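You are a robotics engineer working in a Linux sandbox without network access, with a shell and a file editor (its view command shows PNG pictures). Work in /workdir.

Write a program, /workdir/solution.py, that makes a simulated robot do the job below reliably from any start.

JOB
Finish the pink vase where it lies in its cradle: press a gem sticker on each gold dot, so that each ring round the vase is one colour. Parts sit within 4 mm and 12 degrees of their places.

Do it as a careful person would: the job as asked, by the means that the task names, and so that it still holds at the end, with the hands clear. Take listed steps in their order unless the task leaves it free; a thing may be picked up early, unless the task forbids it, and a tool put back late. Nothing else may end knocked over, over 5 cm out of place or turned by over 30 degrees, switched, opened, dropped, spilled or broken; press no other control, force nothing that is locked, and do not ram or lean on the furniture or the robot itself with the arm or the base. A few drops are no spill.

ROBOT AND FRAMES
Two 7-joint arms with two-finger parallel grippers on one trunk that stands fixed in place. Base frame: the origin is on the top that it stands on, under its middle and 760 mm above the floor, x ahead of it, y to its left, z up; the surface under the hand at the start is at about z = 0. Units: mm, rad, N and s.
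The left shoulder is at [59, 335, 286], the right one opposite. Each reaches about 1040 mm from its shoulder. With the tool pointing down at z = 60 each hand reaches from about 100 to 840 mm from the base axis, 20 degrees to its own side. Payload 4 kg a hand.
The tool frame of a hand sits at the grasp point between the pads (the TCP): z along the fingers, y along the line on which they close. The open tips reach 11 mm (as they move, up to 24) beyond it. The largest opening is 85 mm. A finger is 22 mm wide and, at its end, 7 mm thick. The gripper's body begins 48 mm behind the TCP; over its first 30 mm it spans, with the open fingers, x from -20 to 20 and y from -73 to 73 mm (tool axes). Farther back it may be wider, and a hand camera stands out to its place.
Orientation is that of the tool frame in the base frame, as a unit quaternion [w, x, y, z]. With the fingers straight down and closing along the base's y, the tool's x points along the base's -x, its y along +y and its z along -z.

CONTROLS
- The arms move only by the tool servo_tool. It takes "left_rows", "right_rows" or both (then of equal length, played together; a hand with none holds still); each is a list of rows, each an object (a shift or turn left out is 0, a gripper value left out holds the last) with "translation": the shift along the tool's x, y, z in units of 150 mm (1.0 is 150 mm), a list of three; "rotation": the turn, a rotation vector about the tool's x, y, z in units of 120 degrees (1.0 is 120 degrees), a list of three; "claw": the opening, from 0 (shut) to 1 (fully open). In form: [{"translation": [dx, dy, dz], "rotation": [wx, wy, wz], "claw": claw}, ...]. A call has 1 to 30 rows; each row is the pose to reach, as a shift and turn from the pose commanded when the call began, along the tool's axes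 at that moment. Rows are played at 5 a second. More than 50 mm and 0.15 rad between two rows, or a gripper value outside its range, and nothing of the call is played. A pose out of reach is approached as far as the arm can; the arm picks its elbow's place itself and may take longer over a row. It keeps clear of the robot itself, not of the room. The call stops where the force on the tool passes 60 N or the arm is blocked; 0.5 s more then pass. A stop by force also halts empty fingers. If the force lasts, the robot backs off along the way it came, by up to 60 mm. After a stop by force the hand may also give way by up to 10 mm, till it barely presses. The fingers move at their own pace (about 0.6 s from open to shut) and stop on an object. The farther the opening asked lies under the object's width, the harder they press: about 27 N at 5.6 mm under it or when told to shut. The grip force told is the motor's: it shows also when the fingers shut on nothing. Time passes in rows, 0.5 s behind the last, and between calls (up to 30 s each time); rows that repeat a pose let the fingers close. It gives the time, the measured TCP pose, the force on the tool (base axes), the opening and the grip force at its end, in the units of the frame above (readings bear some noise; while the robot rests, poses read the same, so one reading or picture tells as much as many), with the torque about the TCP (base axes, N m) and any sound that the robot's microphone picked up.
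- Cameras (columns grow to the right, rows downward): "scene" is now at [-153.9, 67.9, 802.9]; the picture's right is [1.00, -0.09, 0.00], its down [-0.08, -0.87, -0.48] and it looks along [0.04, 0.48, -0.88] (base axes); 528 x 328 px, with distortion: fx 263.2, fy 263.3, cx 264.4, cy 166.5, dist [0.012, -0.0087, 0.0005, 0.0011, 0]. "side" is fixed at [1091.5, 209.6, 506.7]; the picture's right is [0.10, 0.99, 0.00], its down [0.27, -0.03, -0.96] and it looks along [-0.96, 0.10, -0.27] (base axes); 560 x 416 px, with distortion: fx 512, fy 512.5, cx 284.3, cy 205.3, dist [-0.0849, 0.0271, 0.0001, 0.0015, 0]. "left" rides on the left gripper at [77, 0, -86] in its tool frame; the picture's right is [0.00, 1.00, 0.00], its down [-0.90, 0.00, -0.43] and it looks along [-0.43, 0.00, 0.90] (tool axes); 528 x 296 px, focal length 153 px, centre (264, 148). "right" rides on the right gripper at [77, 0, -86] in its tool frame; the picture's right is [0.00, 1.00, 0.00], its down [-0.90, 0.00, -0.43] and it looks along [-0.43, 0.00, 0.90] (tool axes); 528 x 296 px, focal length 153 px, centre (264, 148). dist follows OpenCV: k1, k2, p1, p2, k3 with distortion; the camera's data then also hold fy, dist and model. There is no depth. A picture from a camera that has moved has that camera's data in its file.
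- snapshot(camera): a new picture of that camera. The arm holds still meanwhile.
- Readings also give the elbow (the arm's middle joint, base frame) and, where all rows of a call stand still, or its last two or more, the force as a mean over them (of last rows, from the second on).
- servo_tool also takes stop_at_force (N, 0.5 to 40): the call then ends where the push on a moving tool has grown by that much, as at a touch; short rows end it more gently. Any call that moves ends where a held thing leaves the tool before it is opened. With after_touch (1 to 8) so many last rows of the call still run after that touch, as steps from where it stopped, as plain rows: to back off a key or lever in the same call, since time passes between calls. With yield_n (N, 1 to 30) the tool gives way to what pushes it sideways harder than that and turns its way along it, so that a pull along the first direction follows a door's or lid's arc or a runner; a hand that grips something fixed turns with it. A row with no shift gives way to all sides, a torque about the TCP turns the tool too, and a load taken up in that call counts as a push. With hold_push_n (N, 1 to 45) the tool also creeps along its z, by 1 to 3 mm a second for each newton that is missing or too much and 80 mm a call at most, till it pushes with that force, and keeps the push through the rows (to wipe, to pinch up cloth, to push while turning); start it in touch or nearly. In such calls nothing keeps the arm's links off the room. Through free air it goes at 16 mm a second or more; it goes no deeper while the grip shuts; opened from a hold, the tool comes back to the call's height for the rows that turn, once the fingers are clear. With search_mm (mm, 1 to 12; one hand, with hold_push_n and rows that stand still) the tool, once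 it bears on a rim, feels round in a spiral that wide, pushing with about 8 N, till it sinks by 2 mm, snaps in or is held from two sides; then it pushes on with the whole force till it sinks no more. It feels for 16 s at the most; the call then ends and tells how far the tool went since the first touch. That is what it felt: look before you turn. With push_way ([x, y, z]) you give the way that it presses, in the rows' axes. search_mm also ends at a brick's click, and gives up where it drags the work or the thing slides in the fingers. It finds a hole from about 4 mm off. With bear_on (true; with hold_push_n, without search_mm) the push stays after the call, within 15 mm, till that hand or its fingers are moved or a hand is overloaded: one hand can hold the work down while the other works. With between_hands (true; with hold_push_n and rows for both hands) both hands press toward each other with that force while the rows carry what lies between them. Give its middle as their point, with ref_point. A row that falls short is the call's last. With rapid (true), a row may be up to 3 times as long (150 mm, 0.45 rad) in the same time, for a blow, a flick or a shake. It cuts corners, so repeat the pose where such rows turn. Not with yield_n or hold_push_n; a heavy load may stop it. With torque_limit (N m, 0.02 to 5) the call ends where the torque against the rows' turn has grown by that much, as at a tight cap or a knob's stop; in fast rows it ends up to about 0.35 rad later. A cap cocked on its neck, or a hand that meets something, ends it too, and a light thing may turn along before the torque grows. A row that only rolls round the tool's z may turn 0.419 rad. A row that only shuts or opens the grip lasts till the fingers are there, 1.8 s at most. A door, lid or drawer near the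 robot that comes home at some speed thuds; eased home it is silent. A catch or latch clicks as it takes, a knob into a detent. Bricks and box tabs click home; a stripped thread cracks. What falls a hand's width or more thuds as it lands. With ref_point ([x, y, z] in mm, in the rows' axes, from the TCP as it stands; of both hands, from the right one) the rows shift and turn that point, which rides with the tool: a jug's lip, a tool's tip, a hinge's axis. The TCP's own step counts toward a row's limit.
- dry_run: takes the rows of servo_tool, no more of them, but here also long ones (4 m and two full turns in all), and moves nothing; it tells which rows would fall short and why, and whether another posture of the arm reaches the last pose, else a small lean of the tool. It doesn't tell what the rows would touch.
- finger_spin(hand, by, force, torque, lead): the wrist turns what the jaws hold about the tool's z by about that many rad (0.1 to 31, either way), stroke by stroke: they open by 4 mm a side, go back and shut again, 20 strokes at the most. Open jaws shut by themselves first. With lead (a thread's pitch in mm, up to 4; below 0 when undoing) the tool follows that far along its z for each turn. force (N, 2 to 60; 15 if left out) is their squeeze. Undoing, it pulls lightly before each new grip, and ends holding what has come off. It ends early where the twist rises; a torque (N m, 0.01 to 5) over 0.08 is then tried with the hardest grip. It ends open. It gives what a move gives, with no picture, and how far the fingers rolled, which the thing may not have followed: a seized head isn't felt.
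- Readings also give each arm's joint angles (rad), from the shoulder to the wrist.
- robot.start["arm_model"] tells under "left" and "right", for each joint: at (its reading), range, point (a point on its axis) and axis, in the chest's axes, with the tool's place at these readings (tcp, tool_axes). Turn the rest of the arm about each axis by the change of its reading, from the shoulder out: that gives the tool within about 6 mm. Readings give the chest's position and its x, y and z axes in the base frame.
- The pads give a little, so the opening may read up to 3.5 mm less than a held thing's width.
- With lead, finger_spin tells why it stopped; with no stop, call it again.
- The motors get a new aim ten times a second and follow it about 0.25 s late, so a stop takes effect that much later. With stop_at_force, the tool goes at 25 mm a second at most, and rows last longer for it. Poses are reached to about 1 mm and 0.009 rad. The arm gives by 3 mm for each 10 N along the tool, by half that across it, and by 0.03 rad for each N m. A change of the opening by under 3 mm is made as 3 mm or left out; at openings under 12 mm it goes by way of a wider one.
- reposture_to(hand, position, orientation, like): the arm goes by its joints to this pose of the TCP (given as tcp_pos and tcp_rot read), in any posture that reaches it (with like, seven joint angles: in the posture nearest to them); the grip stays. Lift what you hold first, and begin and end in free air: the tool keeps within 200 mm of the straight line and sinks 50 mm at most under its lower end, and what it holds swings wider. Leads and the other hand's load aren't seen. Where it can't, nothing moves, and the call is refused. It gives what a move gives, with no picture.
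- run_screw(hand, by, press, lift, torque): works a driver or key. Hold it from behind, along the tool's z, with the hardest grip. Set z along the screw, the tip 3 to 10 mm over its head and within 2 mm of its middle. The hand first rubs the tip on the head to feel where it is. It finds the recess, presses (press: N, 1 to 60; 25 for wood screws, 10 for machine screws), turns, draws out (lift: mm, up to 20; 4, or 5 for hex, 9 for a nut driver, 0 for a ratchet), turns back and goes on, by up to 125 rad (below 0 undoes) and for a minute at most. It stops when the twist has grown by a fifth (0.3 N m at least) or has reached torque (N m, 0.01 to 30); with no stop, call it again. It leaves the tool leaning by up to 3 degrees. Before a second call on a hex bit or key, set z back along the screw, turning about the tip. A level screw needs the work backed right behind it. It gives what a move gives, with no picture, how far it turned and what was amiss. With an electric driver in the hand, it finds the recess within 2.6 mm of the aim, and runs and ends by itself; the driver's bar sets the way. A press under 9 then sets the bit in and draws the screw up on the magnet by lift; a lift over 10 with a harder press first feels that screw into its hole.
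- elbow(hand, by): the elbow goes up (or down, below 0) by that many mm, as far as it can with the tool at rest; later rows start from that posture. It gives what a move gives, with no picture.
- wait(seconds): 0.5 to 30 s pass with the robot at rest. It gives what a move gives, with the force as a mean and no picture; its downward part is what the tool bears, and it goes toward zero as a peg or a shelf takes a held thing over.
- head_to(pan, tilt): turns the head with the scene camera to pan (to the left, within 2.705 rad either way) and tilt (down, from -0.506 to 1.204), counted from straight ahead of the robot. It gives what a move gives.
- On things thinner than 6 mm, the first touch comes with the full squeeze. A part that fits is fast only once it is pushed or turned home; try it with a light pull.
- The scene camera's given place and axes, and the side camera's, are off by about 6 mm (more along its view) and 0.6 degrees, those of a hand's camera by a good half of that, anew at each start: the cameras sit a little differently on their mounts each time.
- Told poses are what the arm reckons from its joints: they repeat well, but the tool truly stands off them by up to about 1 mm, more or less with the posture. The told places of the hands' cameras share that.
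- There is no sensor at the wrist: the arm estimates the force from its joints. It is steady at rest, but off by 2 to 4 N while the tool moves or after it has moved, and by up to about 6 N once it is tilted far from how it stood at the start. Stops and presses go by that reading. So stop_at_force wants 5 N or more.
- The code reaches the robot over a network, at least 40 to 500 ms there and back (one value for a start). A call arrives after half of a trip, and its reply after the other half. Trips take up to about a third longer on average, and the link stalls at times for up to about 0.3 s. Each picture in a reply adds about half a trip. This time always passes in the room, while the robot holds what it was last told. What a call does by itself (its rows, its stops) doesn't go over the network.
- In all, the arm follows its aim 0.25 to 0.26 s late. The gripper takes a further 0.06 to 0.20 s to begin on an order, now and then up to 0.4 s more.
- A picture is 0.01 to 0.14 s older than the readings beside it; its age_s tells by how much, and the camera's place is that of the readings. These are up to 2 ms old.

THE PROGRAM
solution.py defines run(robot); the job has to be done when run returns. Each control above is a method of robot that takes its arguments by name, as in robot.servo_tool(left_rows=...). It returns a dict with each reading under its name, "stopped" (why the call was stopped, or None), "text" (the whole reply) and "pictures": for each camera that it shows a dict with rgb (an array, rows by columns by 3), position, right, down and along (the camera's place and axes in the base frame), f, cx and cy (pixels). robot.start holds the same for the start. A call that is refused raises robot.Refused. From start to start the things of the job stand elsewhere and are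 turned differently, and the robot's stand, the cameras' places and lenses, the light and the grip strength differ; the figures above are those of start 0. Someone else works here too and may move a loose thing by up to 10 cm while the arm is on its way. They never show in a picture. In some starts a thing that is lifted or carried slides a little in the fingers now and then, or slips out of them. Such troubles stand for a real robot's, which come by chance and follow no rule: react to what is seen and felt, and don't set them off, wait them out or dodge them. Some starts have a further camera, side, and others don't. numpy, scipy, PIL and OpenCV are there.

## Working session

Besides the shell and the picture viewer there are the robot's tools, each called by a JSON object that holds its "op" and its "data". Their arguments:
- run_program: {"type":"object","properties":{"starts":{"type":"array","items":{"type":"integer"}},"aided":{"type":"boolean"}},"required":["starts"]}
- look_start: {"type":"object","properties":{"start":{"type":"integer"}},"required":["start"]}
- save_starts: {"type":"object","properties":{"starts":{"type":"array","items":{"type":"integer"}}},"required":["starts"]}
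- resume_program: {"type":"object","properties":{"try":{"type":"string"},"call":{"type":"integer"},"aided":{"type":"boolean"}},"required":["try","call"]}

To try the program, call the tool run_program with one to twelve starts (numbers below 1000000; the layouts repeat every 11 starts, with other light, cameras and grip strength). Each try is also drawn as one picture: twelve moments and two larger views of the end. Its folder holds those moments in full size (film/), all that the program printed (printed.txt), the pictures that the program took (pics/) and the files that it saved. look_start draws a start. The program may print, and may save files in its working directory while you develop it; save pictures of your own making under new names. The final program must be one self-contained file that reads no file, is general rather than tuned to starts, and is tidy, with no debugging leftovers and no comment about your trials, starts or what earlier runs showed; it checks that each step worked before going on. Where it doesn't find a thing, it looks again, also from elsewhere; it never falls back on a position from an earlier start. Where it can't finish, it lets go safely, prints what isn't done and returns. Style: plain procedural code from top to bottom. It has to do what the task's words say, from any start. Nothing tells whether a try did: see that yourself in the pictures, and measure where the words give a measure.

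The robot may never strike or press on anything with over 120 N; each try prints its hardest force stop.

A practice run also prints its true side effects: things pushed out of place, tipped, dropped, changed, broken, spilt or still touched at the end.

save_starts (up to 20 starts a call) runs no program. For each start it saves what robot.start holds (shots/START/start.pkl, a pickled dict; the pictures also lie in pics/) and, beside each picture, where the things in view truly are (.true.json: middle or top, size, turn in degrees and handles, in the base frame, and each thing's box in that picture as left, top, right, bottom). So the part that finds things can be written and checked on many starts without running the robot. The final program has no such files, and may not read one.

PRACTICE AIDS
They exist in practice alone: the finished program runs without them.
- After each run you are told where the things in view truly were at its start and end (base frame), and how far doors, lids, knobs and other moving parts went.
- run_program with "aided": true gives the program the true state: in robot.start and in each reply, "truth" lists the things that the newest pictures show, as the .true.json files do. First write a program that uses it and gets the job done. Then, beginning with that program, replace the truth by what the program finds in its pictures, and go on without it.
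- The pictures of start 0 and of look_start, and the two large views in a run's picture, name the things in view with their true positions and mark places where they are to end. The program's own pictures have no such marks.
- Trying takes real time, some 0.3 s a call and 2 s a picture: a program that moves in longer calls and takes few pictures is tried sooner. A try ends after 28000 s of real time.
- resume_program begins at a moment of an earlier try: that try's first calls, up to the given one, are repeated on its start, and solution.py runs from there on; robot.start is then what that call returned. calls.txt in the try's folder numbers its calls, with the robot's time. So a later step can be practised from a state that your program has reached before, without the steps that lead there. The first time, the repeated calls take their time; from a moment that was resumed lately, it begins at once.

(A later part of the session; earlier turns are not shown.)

{"op": "run_program", "data": {"starts": [100,101,102,103,104,105,106,107,108,109,110,111], "aided": true}}

```text
start 100: the program ran to its end; ended at 1190 s after 761 calls; force stops 0; side effects: none; picture: runs/029_start100/film.png
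truly, at the start (base frame, mm): gem sticker middle [134.0, -706.0, 14.0], turned 85.0 degrees; gem sticker middle [62.0, -189.0, 14.0], turned 124.0 degrees; gem sticker middle [130.0, -756.0, 14.0], turned 85.0 degrees; gem sticker middle [34.0, -147.0, 14.0], turned 124.0 degrees; gem sticker middle [40.0, -698.0, 14.0], turned 85.0 degrees; gem sticker middle [22.0, -215.0, 14.0], turned 124.0 degrees; gem sticker middle [36.0, -748.0, 14.0], turned 85.0 degrees; gem sticker middle [101.0, -163.0, 14.0], turned 124.0 degrees; gem sticker middle [73.0, -121.0, 14.0], turned 124.0 degrees; gem sticker middle [83.0, -752.0, 14.0], turned 85.0 degrees; gem sticker middle [87.0, -702.0, 14.0], turned 85.0 degrees
truly, at the end (base frame, mm): gem sticker middle [-3.0, -574.0, 108.0], turned 75.0 degrees; gem sticker middle [-4.0, -457.0, 107.0], turned -16.0 degrees; gem sticker middle [34.0, -529.0, 108.0], turned 76.0 degrees; gem sticker middle [34.0, -147.0, 14.0], turned 124.0 degrees; gem sticker middle [40.0, -698.0, 14.0], turned 85.0 degrees; gem sticker middle [23.0, -215.0, 14.0], turned 124.0 degrees; gem sticker middle [36.0, -748.0, 14.0], turned 85.0 degrees; gem sticker middle [101.0, -163.0, 14.0], turned 124.0 degrees; gem sticker middle [73.0, -121.0, 14.0], turned 124.0 degrees; gem sticker middle [83.0, -752.0, 14.0], turned 85.0 degrees; gem sticker middle [87.0, -702.0, 14.0], turned 85.0 degrees; pink vase middle [16.0, -506.0, 60.0], turned 90.0 degrees; marbled cradle middle [16.0, -505.0, 22.0], turned 90.0 degrees; sticker tile middle [85.0, -727.0, 5.0], turned 85.0 degrees; polishing cloth middle [-178.0, -683.0, 1.0], its own corners [[-71.0, -780.0, 1.0], [-79.0, -583.0, 1.0], [-278.0, -590.0, 1.0], [-270.0, -787.0, 1.0]], 100% lying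 open; medium vase middle [-328.0, -388.0, 96.0], turned 90.0 degrees
truly, parts that move: tripod leg turns from 0 (shut) to 62 (open) degrees: -0 at the start, -0 to -0 on the way, -0 at the end; tripod leg turns from 0 (shut) to 62 (open) degrees: -0 at the start, -0 to -0 on the way, -0 at the end; tripod leg turns from 0 (shut) to 62 (open) degrees: -0 at the start, -0 to -0 on the way, -0 at the end; tripod leg turns from 0 (shut) to 62 (open) degrees: -0 at the start, -0 to -0 on the way, -0 at the end

start 101: the program crashed; ended at 88 s after 40 calls; force stops 0; side effects: none; picture: runs/029_start101/film.png
truly, at the start (base frame, mm): gem sticker middle [-9.0, 710.0, 14.0], turned -88.0 degrees; gem sticker middle [79.0, 197.0, 14.0], turned -85.0 degrees; gem sticker middle [-11.0, 760.0, 14.0], turned -88.0 degrees; gem sticker middle [83.0, 147.0, 14.0], turned -85.0 degrees; gem sticker middle [85.0, 714.0, 14.0], turned -88.0 degrees; gem sticker middle [125.0, 201.0, 14.0], turned -85.0 degrees; gem sticker middle [83.0, 763.0, 14.0], turned -88.0 degrees; gem sticker middle [32.0, 193.0, 14.0], turned -85.0 degrees; gem sticker middle [36.0, 144.0, 14.0], turned -85.0 degrees; gem sticker middle [36.0, 762.0, 14.0], turned -88.0 degrees; gem sticker middle [38.0, 712.0, 14.0], turned -88.0 degrees; tall vase middle [394.0, 297.0, 113.0], turned -90.0 degrees; medium vase middle [429.0, 388.0, 96.0], turned -90.0 degrees; table tripod middle [264.0, 84.0, 67.0], turned 8.0 degrees; tripod leg middle [336.0, 94.0, 26.0], turned to -0.0 degrees (shut 0.0, open 62.0); tripod leg middle [237.0, 18.0, 26.0], turned to -0.0 degrees (shut 0.0, open 62.0)
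truly, at the end (base frame, mm): gem sticker middle [-9.0, 710.0, 14.0], turned -88.0 degrees; gem sticker middle [79.0, 197.0, 14.0], turned -85.0 degrees; gem sticker middle [-11.0, 760.0, 14.0], turned -88.0 degrees; gem sticker middle [83.0, 147.0, 14.0], turned -85.0 degrees; gem sticker middle [85.0, 714.0, 14.0], turned -88.0 degrees; gem sticker middle [125.0, 201.0, 14.0], turned -85.0 degrees; gem sticker middle [83.0, 763.0, 14.0], turned -88.0 degrees; gem sticker middle [32.0, 193.0, 14.0], turned -85.0 degrees; gem sticker middle [36.0, 144.0, 14.0], turned -85.0 degrees; gem sticker middle [36.0, 762.0, 14.0], turned -88.0 degrees; gem sticker middle [38.0, 712.0, 14.0], turned -88.0 degrees; sticker tile middle [81.0, 172.0, 5.0], turned -85.0 degrees; tripod leg middle [221.0, 141.0, 26.0], turned to -0.0 degrees (shut 0.0, open 62.0); table tripod middle [264.0, 84.0, 67.0], turned 8.0 degrees; tripod leg middle [237.0, 18.0, 26.0], turned to -0.0 degrees (shut 0.0, open 62.0); tripod leg middle [336.0, 94.0, 26.0], turned to -0.0 degrees (shut 0.0, open 62.0)
truly, parts that move: tripod leg turns from 0 (shut) to 62 (open) degrees: -0 at the start, -0 to -0 on the way, -0 at the end; tripod leg turns from 0 (shut) to 62 (open) degrees: -0 at the start, -0 to -0 on the way, -0 at the end; tripod leg turns from 0 (shut) to 62 (open) degrees: -0 at the start, -0 to -0 on the way, -0 at the end; loaded glue stick slides from 0 (shut) to 95 (open) mm: 0 at the start, 0 to 0 on the way, 0 at the end; tripod leg turns from 0 (shut) to 62 (open) degrees: -0 at the start, -0 to -0 on the way, -0 at the end
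Traceback (most recent call last):
  File "solution.py", line 26, in run
    for site in (vase.sites[1],vase.sites[5],vase.sites[10]):
                                             ~~~~~~~~~~^^^^
IndexError: list index out of range

start 102: the program ran to its end; ended at 949 s after 685 calls; force stops 0; side effects: none; picture: runs/029_start102/film.png
truly, at the start (base frame, mm): gem sticker middle [33.0, 725.0, 14.0], turned -99.0 degrees; gem sticker middle [48.0, 189.0, 14.0], turned -53.0 degrees; gem sticker middle [41.0, 774.0, 14.0], turned -99.0 degrees; gem sticker middle [78.0, 149.0, 14.0], turned -53.0 degrees; gem sticker middle [126.0, 710.0, 14.0], turned -99.0 degrees; gem sticker middle [85.0, 217.0, 14.0], turned -53.0 degrees; gem sticker middle [134.0, 759.0, 14.0], turned -99.0 degrees; gem sticker middle [10.0, 160.0, 14.0], turned -53.0 degrees; gem sticker middle [40.0, 120.0, 14.0], turned -53.0 degrees; gem sticker middle [88.0, 767.0, 14.0], turned -99.0 degrees; gem sticker middle [80.0, 717.0, 14.0], turned -99.0 degrees; table tripod middle [264.0, 84.0, 67.0], turned 8.0 degrees; tripod leg middle [336.0, 94.0, 26.0], turned to -0.0 degrees (shut 0.0, open 62.0); tripod leg middle [237.0, 18.0, 26.0], turned to -0.0 degrees (shut 0.0, open 62.0); tall vase middle [394.0, 297.0, 113.0], turned -90.0 degrees; tripod leg middle [221.0, 141.0, 26.0], turned to -0.0 degrees (shut 0.0, open 62.0)
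truly, at the end (base frame, mm): gem sticker middle [67.0, 576.0, 108.0], turned -103.0 degrees; gem sticker middle [47.0, 188.0, 14.0], turned -53.0 degrees; gem sticker middle [42.0, 774.0, 14.0], turned -99.0 degrees; gem sticker middle [77.0, 148.0, 14.0], turned -53.0 degrees; gem sticker middle [127.0, 710.0, 14.0], turned -99.0 degrees; gem sticker middle [134.0, 759.0, 14.0], turned -99.0 degrees; gem sticker middle [9.0, 159.0, 14.0], turned -53.0 degrees; gem sticker middle [40.0, 120.0, 14.0], turned -53.0 degrees; gem sticker middle [67.0, 528.0, 108.0], turned -107.0 degrees; gem sticker middle [80.0, 717.0, 14.0], turned -99.0 degrees; pink vase middle [86.0, 506.0, 60.0], turned -90.0 degrees; marbled cradle middle [86.0, 505.0, 22.0], turned -90.0 degrees; sticker tile middle [84.0, 742.0, 5.0], turned -99.0 degrees; polishing cloth middle [278.0, 683.0, 1.0], its own corners [[171.0, 780.0, 1.0], [179.0, 582.0, 1.0], [378.0, 590.0, 1.0], [370.0, 787.0, 1.0]], 100% lying open; medium vase middle [429.0, 388.0, 96.0], turned -90.0 degrees; sticker tile middle [62.0, 168.0, 5.0], turned -53.0 degrees
truly, parts that move: tripod leg turns from 0 (shut) to 62 (open) degrees: -0 at the start, -0 to -0 on the way, -0 at the end; tripod leg turns from 0 (shut) to 62 (open) degrees: -0 at the start, -0 to -0 on the way, -0 at the end; tripod leg turns from 0 (shut) to 62 (open) degrees: -0 at the start, -0 to -0 on the way, -0 at the end; tripod leg turns from 0 (shut) to 62 (open) degrees: -0 at the start, -0 to -0 on the way, -0 at the end

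start 103: the program ran to its end; ended at 1032 s after 747 calls; force stops 0; side effects: none; picture: runs/029_start103/film.png
truly, at the start (base frame, mm): gem sticker middle [148.0, -706.0, 14.0], turned 86.0 degrees; gem sticker middle [64.0, -212.0, 14.0], turned 96.0 degrees; gem sticker middle [144.0, -755.0, 14.0], turned 86.0 degrees; gem sticker middle [59.0, -163.0, 14.0], turned 96.0 degrees; gem sticker middle [54.0, -699.0, 14.0], turned 86.0 degrees; gem sticker middle [17.0, -217.0, 14.0], turned 96.0 degrees; gem sticker middle [50.0, -748.0, 14.0], turned 86.0 degrees; gem sticker middle [111.0, -207.0, 14.0], turned 96.0 degrees; gem sticker middle [106.0, -158.0, 14.0], turned 96.0 degrees; gem sticker middle [97.0, -752.0, 14.0], turned 86.0 degrees; gem sticker middle [101.0, -702.0, 14.0], turned 86.0 degrees
truly, at the end (base frame, mm): gem sticker middle [34.0, -574.0, 108.0], turned 75.0 degrees; gem sticker middle [65.0, -213.0, 14.0], turned 96.0 degrees; gem sticker middle [144.0, -756.0, 14.0], turned 86.0 degrees; gem sticker middle [60.0, -163.0, 14.0], turned 96.0 degrees; gem sticker middle [-3.0, -526.0, 108.0], turned 75.0 degrees; gem sticker middle [18.0, -217.0, 14.0], turned 96.0 degrees; gem sticker middle [50.0, -748.0, 14.0], turned 86.0 degrees; gem sticker middle [111.0, -208.0, 14.0], turned 96.0 degrees; gem sticker middle [-3.0, -458.0, 108.0], turned -47.0 degrees; gem sticker middle [97.0, -752.0, 14.0], turned 86.0 degrees; gem sticker middle [101.0, -702.0, 14.0], turned 86.0 degrees; pink vase middle [15.0, -506.0, 60.0], turned 90.0 degrees; marbled cradle middle [15.0, -505.0, 22.0], turned 90.0 degrees; sticker tile middle [99.0, -727.0, 5.0], turned 86.0 degrees; polishing cloth middle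 [-177.0, -683.0, 1.0], its own corners [[-71.0, -780.0, 1.0], [-79.0, -583.0, 1.0], [-277.0, -590.0, 1.0], [-269.0, -787.0, 1.0]], 100% lying open; sticker tile middle [62.0, -188.0, 5.0], turned 96.0 degrees
truly, parts that move: tripod leg turns from 0 (shut) to 62 (open) degrees: -0 at the start, -0 to -0 on the way, -0 at the end; tripod leg turns from 0 (shut) to 62 (open) degrees: -0 at the start, -0 to -0 on the way, -0 at the end; tripod leg turns from 0 (shut) to 62 (open) degrees: -0 at the start, -0 to -0 on the way, -0 at the end; tripod leg turns from 0 (shut) to 62 (open) degrees: -0 at the start, -0 to -0 on the way, -0 at the end

start 104: the program crashed; ended at 85 s after 41 calls; force stops 0; side effects: none; picture: runs/029_start104/film.png
truly, at the start (base frame, mm): gem sticker middle [147.0, -719.0, 14.0], turned 90.0 degrees; gem sticker middle [37.0, -212.0, 14.0], turned 69.0 degrees; gem sticker middle [147.0, -769.0, 14.0], turned 90.0 degrees; gem sticker middle [55.0, -166.0, 14.0], turned 69.0 degrees; gem sticker middle [53.0, -719.0, 14.0], turned 90.0 degrees; gem sticker middle [-6.0, -196.0, 14.0], turned 69.0 degrees; gem sticker middle [53.0, -769.0, 14.0], turned 90.0 degrees; gem sticker middle [81.0, -229.0, 14.0], turned 69.0 degrees; gem sticker middle [99.0, -182.0, 14.0], turned 69.0 degrees; gem sticker middle [100.0, -769.0, 14.0], turned 90.0 degrees; gem sticker middle [100.0, -719.0, 14.0], turned 90.0 degrees
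truly, at the end (base frame, mm): gem sticker middle [147.0, -719.0, 14.0], turned 90.0 degrees; gem sticker middle [37.0, -212.0, 14.0], turned 69.0 degrees; gem sticker middle [147.0, -769.0, 14.0], turned 90.0 degrees; gem sticker middle [55.0, -166.0, 14.0], turned 69.0 degrees; gem sticker middle [53.0, -719.0, 14.0], turned 90.0 degrees; gem sticker middle [-6.0, -196.0, 14.0], turned 69.0 degrees; gem sticker middle [53.0, -769.0, 14.0], turned 90.0 degrees; gem sticker middle [81.0, -229.0, 14.0], turned 69.0 degrees; gem sticker middle [99.0, -182.0, 14.0], turned 69.0 degrees; gem sticker middle [100.0, -769.0, 14.0], turned 90.0 degrees; gem sticker middle [100.0, -719.0, 14.0], turned 90.0 degrees; sticker tile middle [46.0, -189.0, 5.0], turned 69.0 degrees; tripod leg middle [-121.0, -141.0, 26.0], turned to -0.0 degrees (shut 0.0, open 62.0); table tripod middle [-164.0, -84.0, 67.0], turned -172.0 degrees; tripod leg middle [-137.0, -18.0, 26.0], turned to -0.0 degrees (shut 0.0, open 62.0); pink vase middle [15.0, -505.0, 60.0], turned 90.0 degrees
truly, parts that move: tripod leg turns from 0 (shut) to 62 (open) degrees: -0 at the start, -0 to -0 on the way, -0 at the end; tripod leg turns from 0 (shut) to 62 (open) degrees: -0 at the start, -0 to -0 on the way, -0 at the end; tripod leg turns from 0 (shut) to 62 (open) degrees: -0 at the start, -0 to -0 on the way, -0 at the end
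Traceback (most recent call last):
  File "solution.py", line 26, in run
    for site in (vase.sites[1],vase.sites[5],vase.sites[10]):
                                             ~~~~~~~~~~^^^^
IndexError: list index out of range

start 105: the program ran to its end; ended at 906 s after 704 calls; force stops 0; side effects: none; picture: runs/029_start105/film.png
truly, at the start (base frame, mm): gem sticker middle [20.0, 706.0, 14.0], turned -94.0 degrees; gem sticker middle [96.0, 220.0, 14.0], turned -102.0 degrees; gem sticker middle [23.0, 756.0, 14.0], turned -94.0 degrees; gem sticker middle [85.0, 171.0, 14.0], turned -102.0 degrees; gem sticker middle [113.0, 700.0, 14.0], turned -94.0 degrees; gem sticker middle [142.0, 210.0, 14.0], turned -102.0 degrees; gem sticker middle [117.0, 750.0, 14.0], turned -94.0 degrees; gem sticker middle [50.0, 230.0, 14.0], turned -102.0 degrees; gem sticker middle [39.0, 181.0, 14.0], turned -102.0 degrees; gem sticker middle [70.0, 753.0, 14.0], turned -94.0 degrees; gem sticker middle [66.0, 703.0, 14.0], turned -94.0 degrees; table tripod middle [264.0, 84.0, 67.0], turned 8.0 degrees; tripod leg middle [336.0, 94.0, 26.0], turned to -0.0 degrees (shut 0.0, open 62.0); medium vase middle [429.0, 388.0, 96.0], turned -90.0 degrees; tall vase middle [394.0, 297.0, 113.0], turned -90.0 degrees; tripod leg middle [237.0, 18.0, 26.0], turned to -0.0 degrees (shut 0.0, open 62.0)
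truly, at the end (base frame, mm): gem sticker middle [104.0, 576.0, 107.0], turned -104.0 degrees; gem sticker middle [95.0, 220.0, 14.0], turned -102.0 degrees; gem sticker middle [23.0, 756.0, 14.0], turned -94.0 degrees; gem sticker middle [84.0, 171.0, 14.0], turned -102.0 degrees; gem sticker middle [67.0, 528.0, 108.0], turned -76.0 degrees; gem sticker middle [104.0, 458.0, 107.0], turned 47.0 degrees; gem sticker middle [117.0, 750.0, 14.0], turned -94.0 degrees; gem sticker middle [49.0, 229.0, 14.0], turned -102.0 degrees; gem sticker middle [38.0, 180.0, 14.0], turned -102.0 degrees; gem sticker middle [70.0, 753.0, 14.0], turned -94.0 degrees; gem sticker middle [67.0, 703.0, 14.0], turned -94.0 degrees; pink vase middle [85.0, 506.0, 60.0], turned -90.0 degrees; marbled cradle middle [85.0, 505.0, 22.0], turned -90.0 degrees; sticker tile middle [69.0, 728.0, 5.0], turned -94.0 degrees; polishing cloth middle [278.0, 683.0, 1.0], its own corners [[171.0, 780.0, 1.0], [179.0, 582.0, 1.0], [378.0, 590.0, 1.0], [370.0, 787.0, 1.0]], 100% lying open; medium vase middle [429.0, 388.0, 96.0], turned -90.0 degrees
truly, parts that move: tripod leg turns from 0 (shut) to 62 (open) degrees: -0 at the start, -0 to -0 on the way, -0 at the end; tripod leg turns from 0 (shut) to 62 (open) degrees: -0 at the start, -0 to -0 on the way, -0 at the end; tripod leg turns from 0 (shut) to 62 (open) degrees: -0 at the start, -0 to -0 on the way, -0 at the end; loaded glue stick slides from 0 (shut) to 95 (open) mm: 0 at the start, 0 to 0 on the way, 0 at the end; tripod leg turns from 0 (shut) to 62 (open) degrees: -0 at the start, -0 to -0 on the way, -0 at the end

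start 106: the program crashed; ended at 114 s after 48 calls; force stops 0; side effects: none; picture: runs/029_start106/film.png
truly, at the start (base frame, mm): gem sticker middle [29.0, 708.0, 14.0], turned -96.0 degrees; gem sticker middle [46.0, 238.0, 14.0], turned -87.0 degrees; gem sticker middle [35.0, 757.0, 14.0], turned -96.0 degrees; gem sticker middle [48.0, 188.0, 14.0], turned -87.0 degrees; gem sticker middle [123.0, 697.0, 14.0], turned -96.0 degrees; gem sticker middle [93.0, 240.0, 14.0], turned -87.0 degrees; gem sticker middle [128.0, 747.0, 14.0], turned -96.0 degrees; gem sticker middle [-1.0, 235.0, 14.0], turned -87.0 degrees; gem sticker middle [1.0, 185.0, 14.0], turned -87.0 degrees; gem sticker middle [82.0, 752.0, 14.0], turned -96.0 degrees; gem sticker middle [76.0, 703.0, 14.0], turned -96.0 degrees; table tripod middle [264.0, 84.0, 67.0], turned 8.0 degrees; tripod leg middle [336.0, 94.0, 26.0], turned to -0.0 degrees (shut 0.0, open 62.0); tripod leg middle [237.0, 18.0, 26.0], turned to -0.0 degrees (shut 0.0, open 62.0); medium vase middle [429.0, 388.0, 96.0], turned -90.0 degrees; tripod leg middle [221.0, 141.0, 26.0], turned to -0.0 degrees (shut 0.0, open 62.0)
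truly, at the end (base frame, mm): gem sticker middle [29.0, 708.0, 14.0], turned -96.0 degrees; gem sticker middle [46.0, 238.0, 14.0], turned -87.0 degrees; gem sticker middle [35.0, 757.0, 14.0], turned -96.0 degrees; gem sticker middle [48.0, 188.0, 14.0], turned -87.0 degrees; gem sticker middle [123.0, 697.0, 14.0], turned -96.0 degrees; gem sticker middle [93.0, 240.0, 14.0], turned -87.0 degrees; gem sticker middle [128.0, 747.0, 14.0], turned -96.0 degrees; gem sticker middle [-1.0, 235.0, 14.0], turned -87.0 degrees; gem sticker middle [1.0, 185.0, 14.0], turned -87.0 degrees; gem sticker middle [82.0, 752.0, 14.0], turned -96.0 degrees; gem sticker middle [76.0, 703.0, 14.0], turned -96.0 degrees; sticker tile middle [79.0, 727.0, 5.0], turned -96.0 degrees; pink vase middle [85.0, 505.0, 60.0], turned -90.0 degrees; marbled cradle middle [85.0, 505.0, 22.0], turned -90.0 degrees; polishing cloth middle [278.0, 683.0, 1.0], its own corners [[171.0, 780.0, 1.0], [179.0, 582.0, 1.0], [378.0, 590.0, 1.0], [370.0, 787.0, 1.0]], 100% lying open; gem dish middle [455.0, 700.0, 12.0], turned -90.0 degrees
truly, parts that move: tripod leg turns from 0 (shut) to 62 (open) degrees: -0 at the start, -0 to -0 on the way, -0 at the end; tripod leg turns from 0 (shut) to 62 (open) degrees: -0 at the start, -0 to -0 on the way, -0 at the end; tripod leg turns from 0 (shut) to 62 (open) degrees: -0 at the start, -0 to -0 on the way, -0 at the end; loaded glue stick slides from 0 (shut) to 95 (open) mm: 0 at the start, 0 to 0 on the way, 0 at the end; tripod leg turns from 0 (shut) to 62 (open) degrees: -0 at the start, -0 to -0 on the way, -0 at the end
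Traceback (most recent call last):
  File "solution.py", line 26, in run
    for site in (vase.sites[1],vase.sites[5],vase.sites[10]):
                                             ~~~~~~~~~~^^^^
IndexError: list index out of range

start 107: the program crashed; ended at 2 s after 2 calls; force stops 0; side effects: none; picture: runs/029_start107/film.png
truly, at the start (base frame, mm): gem sticker middle [101.0, -705.0, 14.0], turned 89.0 degrees; gem sticker middle [55.0, -197.0, 14.0], turned 71.0 degrees; gem sticker middle [100.0, -755.0, 14.0], turned 89.0 degrees; gem sticker middle [71.0, -150.0, 14.0], turned 71.0 degrees; gem sticker middle [7.0, -703.0, 14.0], turned 89.0 degrees; gem sticker middle [10.0, -181.0, 14.0], turned 71.0 degrees; gem sticker middle [6.0, -753.0, 14.0], turned 89.0 degrees; gem sticker middle [99.0, -212.0, 14.0], turned 71.0 degrees; gem sticker middle [115.0, -165.0, 14.0], turned 71.0 degrees; gem sticker middle [53.0, -754.0, 14.0], turned 89.0 degrees; gem sticker middle [54.0, -704.0, 14.0], turned 89.0 degrees
truly, at the end (base frame, mm): gem sticker middle [101.0, -705.0, 14.0], turned 89.0 degrees; gem sticker middle [55.0, -197.0, 14.0], turned 71.0 degrees; gem sticker middle [100.0, -755.0, 14.0], turned 89.0 degrees; gem sticker middle [71.0, -150.0, 14.0], turned 71.0 degrees; gem sticker middle [7.0, -703.0, 14.0], turned 89.0 degrees; gem sticker middle [10.0, -181.0, 14.0], turned 71.0 degrees; gem sticker middle [6.0, -753.0, 14.0], turned 89.0 degrees; gem sticker middle [99.0, -212.0, 14.0], turned 71.0 degrees; gem sticker middle [115.0, -165.0, 14.0], turned 71.0 degrees; gem sticker middle [53.0, -754.0, 14.0], turned 89.0 degrees; gem sticker middle [54.0, -704.0, 14.0], turned 89.0 degrees
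Traceback (most recent call last):
  File "solution.py", line 23, in run
    arm, vase = find_vase(robot, arms)
                ~~~~~~~~~^^^^^^^^^^^^^
  File "/workdir/dev/prog.py", line 613, in find_vase
    park(other)
    ~~~~^^^^^^^
  File "/workdir/dev/prog.py", line 290, in park
    move(arm, (place, axes))
    ~~~~^^^^^^^^^^^^^^^^^^^^
  File "/workdir/dev/prog.py", line 226, in move
    play(arm, line(arm.aim, goal, step) + [goal] * rest, opening)
    ~~~~^^^^^^^^^^^^^^^^^^^^^^^^^^^^^^^^^^^^^^^^^^^^^^^^^^^^^^^^^
  File "/workdir/dev/prog.py", line 213, in play
    raise Short("the arm fell short of a pose")
prog.Short: the arm fell short of a pose

start 108: the program ran to its end; ended at 847 s after 721 calls; force stops 0; side effects: none; picture: runs/029_start108/film.png
truly, at the start (base frame, mm): gem sticker middle [123.0, -721.0, 14.0], turned 90.0 degrees; gem sticker middle [67.0, -196.0, 14.0], turned 61.0 degrees; gem sticker middle [123.0, -771.0, 14.0], turned 90.0 degrees; gem sticker middle [92.0, -153.0, 14.0], turned 61.0 degrees; gem sticker middle [29.0, -721.0, 14.0], turned 90.0 degrees; gem sticker middle [26.0, -173.0, 14.0], turned 61.0 degrees; gem sticker middle [29.0, -771.0, 14.0], turned 90.0 degrees; gem sticker middle [108.0, -219.0, 14.0], turned 61.0 degrees; gem sticker middle [133.0, -176.0, 14.0], turned 61.0 degrees; gem sticker middle [76.0, -771.0, 14.0], turned 90.0 degrees; gem sticker middle [76.0, -721.0, 14.0], turned 90.0 degrees
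truly, at the end (base frame, mm): gem sticker middle [36.0, -574.0, 107.0], turned 76.0 degrees; gem sticker middle [-229.0, -464.0, 6.0], turned -126.0 degrees; gem sticker middle [126.0, -771.0, 14.0], turned 90.0 degrees; gem sticker middle [90.0, -152.0, 14.0], turned 60.0 degrees; gem sticker middle [-19.0, -517.0, 97.0], turned 138.0 degrees; gem sticker middle [24.0, -171.0, 14.0], turned 60.0 degrees; gem sticker middle [32.0, -770.0, 14.0], turned 90.0 degrees; gem sticker middle [105.0, -219.0, 14.0], turned 60.0 degrees; gem sticker middle [131.0, -175.0, 14.0], turned 60.0 degrees; gem sticker middle [79.0, -771.0, 14.0], turned 90.0 degrees; gem sticker middle [79.0, -721.0, 14.0], turned 90.0 degrees; pink vase middle [15.0, -506.0, 60.0], turned 90.0 degrees; marbled cradle middle [15.0, -505.0, 22.0], turned 90.0 degrees; sticker tile middle [79.0, -746.0, 5.0], turned 90.0 degrees; polishing cloth middle [-178.0, -683.0, 1.0], its own corners [[-71.0, -780.0, 1.0], [-79.0, -583.0, 1.0], [-278.0, -590.0, 1.0], [-270.0, -787.0, 1.0]], 100% lying open; sticker tile middle [77.0, -173.0, 5.0], turned 60.0 degrees
truly, parts that move: tripod leg turns from 0 (shut) to 62 (open) degrees: -0 at the start, -0 to -0 on the way, -0 at the end; tripod leg turns from 0 (shut) to 62 (open) degrees: -0 at the start, -0 to -0 on the way, -0 at the end; tripod leg turns from 0 (shut) to 62 (open) degrees: -0 at the start, -0 to -0 on the way, -0 at the end; tripod leg turns from 0 (shut) to 62 (open) degrees: -0 at the start, -0 to -0 on the way, -0 at the end

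start 109: the program ran to its end; ended at 832 s after 710 calls; force stops 0; side effects: none; picture: runs/029_start109/film.png
truly, at the start (base frame, mm): gem sticker middle [-14.0, 719.0, 14.0], turned -99.0 degrees; gem sticker middle [112.0, 212.0, 14.0], turned -121.0 degrees; gem sticker middle [-6.0, 769.0, 14.0], turned -99.0 degrees; gem sticker middle [86.0, 170.0, 14.0], turned -121.0 degrees; gem sticker middle [79.0, 705.0, 14.0], turned -99.0 degrees; gem sticker middle [152.0, 188.0, 14.0], turned -121.0 degrees; gem sticker middle [87.0, 754.0, 14.0], turned -99.0 degrees; gem sticker middle [72.0, 237.0, 14.0], turned -121.0 degrees; gem sticker middle [46.0, 194.0, 14.0], turned -121.0 degrees; gem sticker middle [41.0, 761.0, 14.0], turned -99.0 degrees; gem sticker middle [33.0, 712.0, 14.0], turned -99.0 degrees; table tripod middle [264.0, 84.0, 67.0], turned 8.0 degrees; tripod leg middle [336.0, 94.0, 26.0], turned to -0.0 degrees (shut 0.0, open 62.0); tripod leg middle [237.0, 18.0, 26.0], turned to -0.0 degrees (shut 0.0, open 62.0); tripod leg middle [221.0, 141.0, 26.0], turned to -0.0 degrees (shut 0.0, open 62.0); medium vase middle [429.0, 388.0, 96.0], turned -90.0 degrees
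truly, at the end (base frame, mm): gem sticker middle [-14.0, 719.0, 14.0], turned -99.0 degrees; gem sticker middle [103.0, 456.0, 108.0], turned 47.0 degrees; gem sticker middle [-6.0, 769.0, 14.0], turned -99.0 degrees; gem sticker middle [87.0, 170.0, 14.0], turned -121.0 degrees; gem sticker middle [79.0, 705.0, 14.0], turned -99.0 degrees; gem sticker middle [153.0, 188.0, 14.0], turned -121.0 degrees; gem sticker middle [104.0, 575.0, 108.0], turned -105.0 degrees; gem sticker middle [72.0, 237.0, 14.0], turned -121.0 degrees; gem sticker middle [46.0, 194.0, 14.0], turned -121.0 degrees; gem sticker middle [66.0, 528.0, 107.0], turned -104.0 degrees; gem sticker middle [33.0, 712.0, 14.0], turned -99.0 degrees; pink vase middle [85.0, 505.0, 60.0], turned -90.0 degrees; marbled cradle middle [85.0, 505.0, 22.0], turned -90.0 degrees; sticker tile middle [37.0, 737.0, 5.0], turned -99.0 degrees; polishing cloth middle [278.0, 683.0, 1.0], its own corners [[171.0, 780.0, 1.0], [179.0, 582.0, 1.0], [378.0, 590.0, 1.0], [370.0, 787.0, 1.0]], 100% lying open; medium vase middle [429.0, 388.0, 96.0], turned -90.0 degrees
truly, parts that move: tripod leg turns from 0 (shut) to 62 (open) degrees: -0 at the start, -0 to -0 on the way, -0 at the end; tripod leg turns from 0 (shut) to 62 (open) degrees: -0 at the start, -0 to -0 on the way, -0 at the end; tripod leg turns from 0 (shut) to 62 (open) degrees: -0 at the start, -0 to -0 on the way, -0 at the end; loaded glue stick slides from 0 (shut) to 95 (open) mm: 0 at the start, 0 to 0 on the way, 0 at the end; tripod leg turns from 0 (shut) to 62 (open) degrees: -0 at the start, -0 to -0 on the way, -0 at the end

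start 110: the program ran to its end; ended at 1291 s after 892 calls; force stops 0; side effects: none; picture: runs/029_start110/film.png
truly, at the start (base frame, mm): gem sticker middle [5.0, 717.0, 14.0], turned -98.0 degrees; gem sticker middle [54.0, 210.0, 14.0], turned -65.0 degrees; gem sticker middle [12.0, 766.0, 14.0], turned -98.0 degrees; gem sticker middle [75.0, 164.0, 14.0], turned -65.0 degrees; gem sticker middle [98.0, 704.0, 14.0], turned -98.0 degrees; gem sticker middle [97.0, 229.0, 14.0], turned -65.0 degrees; gem sticker middle [105.0, 754.0, 14.0], turned -98.0 degrees; gem sticker middle [11.0, 190.0, 14.0], turned -65.0 degrees; gem sticker middle [32.0, 144.0, 14.0], turned -65.0 degrees; gem sticker middle [58.0, 760.0, 14.0], turned -98.0 degrees; gem sticker middle [52.0, 710.0, 14.0], turned -98.0 degrees; table tripod middle [264.0, 84.0, 67.0], turned 8.0 degrees; medium vase middle [429.0, 388.0, 96.0], turned -90.0 degrees; tripod leg middle [336.0, 94.0, 26.0], turned to -0.0 degrees (shut 0.0, open 62.0); tripod leg middle [237.0, 18.0, 26.0], turned to -0.0 degrees (shut 0.0, open 62.0); tall vase middle [394.0, 297.0, 113.0], turned -90.0 degrees
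truly, at the end (base frame, mm): gem sticker middle [5.0, 717.0, 14.0], turned -98.0 degrees; gem sticker middle [55.0, 210.0, 14.0], turned -65.0 degrees; gem sticker middle [12.0, 766.0, 14.0], turned -98.0 degrees; gem sticker middle [76.0, 165.0, 14.0], turned -65.0 degrees; gem sticker middle [103.0, 527.0, 108.0], turned -104.0 degrees; gem sticker middle [103.0, 457.0, 108.0], turned 104.0 degrees; gem sticker middle [103.0, 575.0, 108.0], turned -104.0 degrees; gem sticker middle [12.0, 191.0, 14.0], turned -65.0 degrees; gem sticker middle [33.0, 145.0, 14.0], turned -65.0 degrees; gem sticker middle [58.0, 760.0, 14.0], turned -98.0 degrees; gem sticker middle [52.0, 710.0, 14.0], turned -98.0 degrees; pink vase middle [84.0, 505.0, 60.0], turned -90.0 degrees; marbled cradle middle [84.0, 505.0, 22.0], turned -90.0 degrees; sticker tile middle [55.0, 735.0, 5.0], turned -98.0 degrees; polishing cloth middle [278.0, 683.0, 1.0], its own corners [[171.0, 780.0, 1.0], [179.0, 582.0, 1.0], [378.0, 590.0, 1.0], [370.0, 787.0, 1.0]], 100% lying open; medium vase middle [429.0, 388.0, 96.0], turned -90.0 degrees
truly, parts that move: tripod leg turns from 0 (shut) to 62 (open) degrees: -0 at the start, -0 to -0 on the way, -0 at the end; tripod leg turns from 0 (shut) to 62 (open) degrees: -0 at the start, -0 to -0 on the way, -0 at the end; loaded glue stick slides from 0 (shut) to 95 (open) mm: 0 at the start, 0 to 0 on the way, 0 at the end; tripod leg turns from 0 (shut) to 62 (open) degrees: -0 at the start, -0 to -0 on the way, -0 at the end; tripod leg turns from 0 (shut) to 62 (open) degrees: -0 at the start, -0 to -0 on the way, -0 at the end

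start 111: the program ran to its end; ended at 877 s after 660 calls; force stops 0; side effects: none; picture: runs/029_start111/film.png
truly, at the start (base frame, mm): gem sticker middle [134.0, -706.0, 14.0], turned 85.0 degrees; gem sticker middle [62.0, -189.0, 14.0], turned 124.0 degrees; gem sticker middle [130.0, -756.0, 14.0], turned 85.0 degrees; gem sticker middle [34.0, -147.0, 14.0], turned 124.0 degrees; gem sticker middle [40.0, -698.0, 14.0], turned 85.0 degrees; gem sticker middle [22.0, -215.0, 14.0], turned 124.0 degrees; gem sticker middle [36.0, -748.0, 14.0], turned 85.0 degrees; gem sticker middle [101.0, -163.0, 14.0], turned 124.0 degrees; gem sticker middle [73.0, -121.0, 14.0], turned 124.0 degrees; gem sticker middle [83.0, -752.0, 14.0], turned 85.0 degrees; gem sticker middle [87.0, -702.0, 14.0], turned 85.0 degrees
truly, at the end (base frame, mm): gem sticker middle [-2.0, -575.0, 108.0], turned 75.0 degrees; gem sticker middle [-2.0, -457.0, 108.0], turned -16.0 degrees; gem sticker middle [35.0, -528.0, 107.0], turned 77.0 degrees; gem sticker middle [34.0, -147.0, 14.0], turned 123.0 degrees; gem sticker middle [41.0, -698.0, 14.0], turned 85.0 degrees; gem sticker middle [22.0, -215.0, 14.0], turned 123.0 degrees; gem sticker middle [37.0, -748.0, 14.0], turned 85.0 degrees; gem sticker middle [101.0, -163.0, 14.0], turned 123.0 degrees; gem sticker middle [73.0, -121.0, 14.0], turned 123.0 degrees; gem sticker middle [83.0, -752.0, 14.0], turned 85.0 degrees; gem sticker middle [88.0, -702.0, 14.0], turned 85.0 degrees; pink vase middle [15.0, -506.0, 60.0], turned 90.0 degrees; marbled cradle middle [16.0, -505.0, 22.0], turned 90.0 degrees; sticker tile middle [86.0, -727.0, 5.0], turned 85.0 degrees; polishing cloth middle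 [-177.0, -683.0, 1.0], its own corners [[-71.0, -780.0, 1.0], [-79.0, -583.0, 1.0], [-277.0, -590.0, 1.0], [-269.0, -787.0, 1.0]], 100% lying open; medium vase middle [-328.0, -388.0, 96.0], turned 90.0 degrees
truly, parts that move: tripod leg turns from 0 (shut) to 62 (open) degrees: -0 at the start, -0 to -0 on the way, -0 at the end; tripod leg turns from 0 (shut) to 62 (open) degrees: -0 at the start, -0 to -0 on the way, -0 at the end; tripod leg turns from 0 (shut) to 62 (open) degrees: -0 at the start, -0 to -0 on the way, -0 at the end; tripod leg turns from 0 (shut) to 62 (open) degrees: -0 at the start, -0 to -0 on the way, -0 at the end
```

```bash
cd /workdir; for s in 100 101 102 103 104 105 106 108 109 110 111; do echo $s $(grep FOUND runs/029_start$s/log.txt) $(cat runs/029_start$s/printed.txt | head -3); done; cat runs/029_start*/log.txt | grep TRIAL | awk '{n[$4]++; s[$4]+=$5} END{for(k in n) print k, s[k], n[k]}' | sort; for s in 100 102 103 105 108 109 110 111; do echo $s; grep -E "TRIAL|GEM|grip 1" runs/029_start$s/log.txt | awk '/TRIAL/{printf "%s%s ", $4, $5} /grip/&&!/regrip/{printf "| "}'; echo; done
```

```text
100 104 #13 FOUND 11 11
101 87 #13 FOUND 11 10 Traceback (most recent call last): File "<frozen runpy>", line 203, in _run_module_as_main File "<frozen runpy>", line 88, in _run_code
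102 112 #16 FOUND 11 11
103 98 #13 FOUND 11 11
104 85 #13 FOUND 12 10 Traceback (most recent call last): File "<frozen runpy>", line 203, in _run_module_as_main File "<frozen runpy>", line 88, in _run_code
105 89 #13 FOUND 11 11
106 114 #16 FOUND 12 10 Traceback (most recent call last): File "<frozen runpy>", line 203, in _run_module_as_main File "<frozen runpy>", line 88, in _run_code
108 84 #13 FOUND 11 11
109 82 #13 FOUND 12 11
110 120 #16 FOUND 12 11
111 96 #13 FOUND 11 11
A 15 24
B 46 75
C 8 24
D 5 48
E 3 24
F 13 48
G 3 24
100
D0 D0 C0 G0 F1 F0 B0 B0 A0 E0 B0 B1 | A1 D0 D0 F0 C0 B1 B0 G0 F0 E0 B1 | D0 D0 G0 B1 E0 C1 F0 A1 F1 B0 B0 B1 
102
| G1 D0 F1 B1 A0 E1 F0 B0 D0 C0 B1 E0 C0 A1 D0 F0 F0 D0 G0 B0 B1 | D0 G0 D0 A0 B0 F1 C0 E0 B0 F0 B1 
103
B1 F0 G0 D0 C1 E0 A0 D0 B1 F0 B1 C1 F0 B0 D0 G0 E0 B0 F0 A0 D0 B1 | G0 B0 E1 D0 C0 F1 F1 A1 B1 D0 B1 
105
| D0 F0 E0 B1 F0 A1 B0 C0 G0 D0 B0 B1 D0 C0 G0 F0 D0 A1 B1 E0 F0 B1 | F0 F0 B1 E0 G0 A1 C1 D0 B1 D0 B1 
108
| A0 B1 B1 D1 C1 E0 F1 F1 G1 D1 | A1 G1 F1 C0 B0 D1 D1 F1 B0 E1 | B1 C0 F0 E0 B0 F0 D0 A0 G0 D0 B0 B0 B1 
109
D0 F0 A1 B1 B1 D0 G0 C0 E0 F0 B1 | D0 F0 D0 E0 B1 A0 F0 C0 B0 G0 B1 G0 D0 A1 D0 B1 E0 C1 F1 B1 F0 B0 B1 
110
A0 G0 D0 F0 E0 C0 F0 D0 B0 B1 A1 D0 E0 D0 B1 C0 F0 F1 B0 G0 B0 B0 B0 B1 C1 A1 G0 D0 F0 F0 B1 B1 D0 E0 B1 
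111
E0 F0 D1 B1 A1 D0 G0 C1 F0 B1 | F1 B0 G0 F0 A1 D0 B0 C0 E0 D0 B1 | D0 G0 A1 C0 F0 F0 B1 D0 B1 E0 B1 
```

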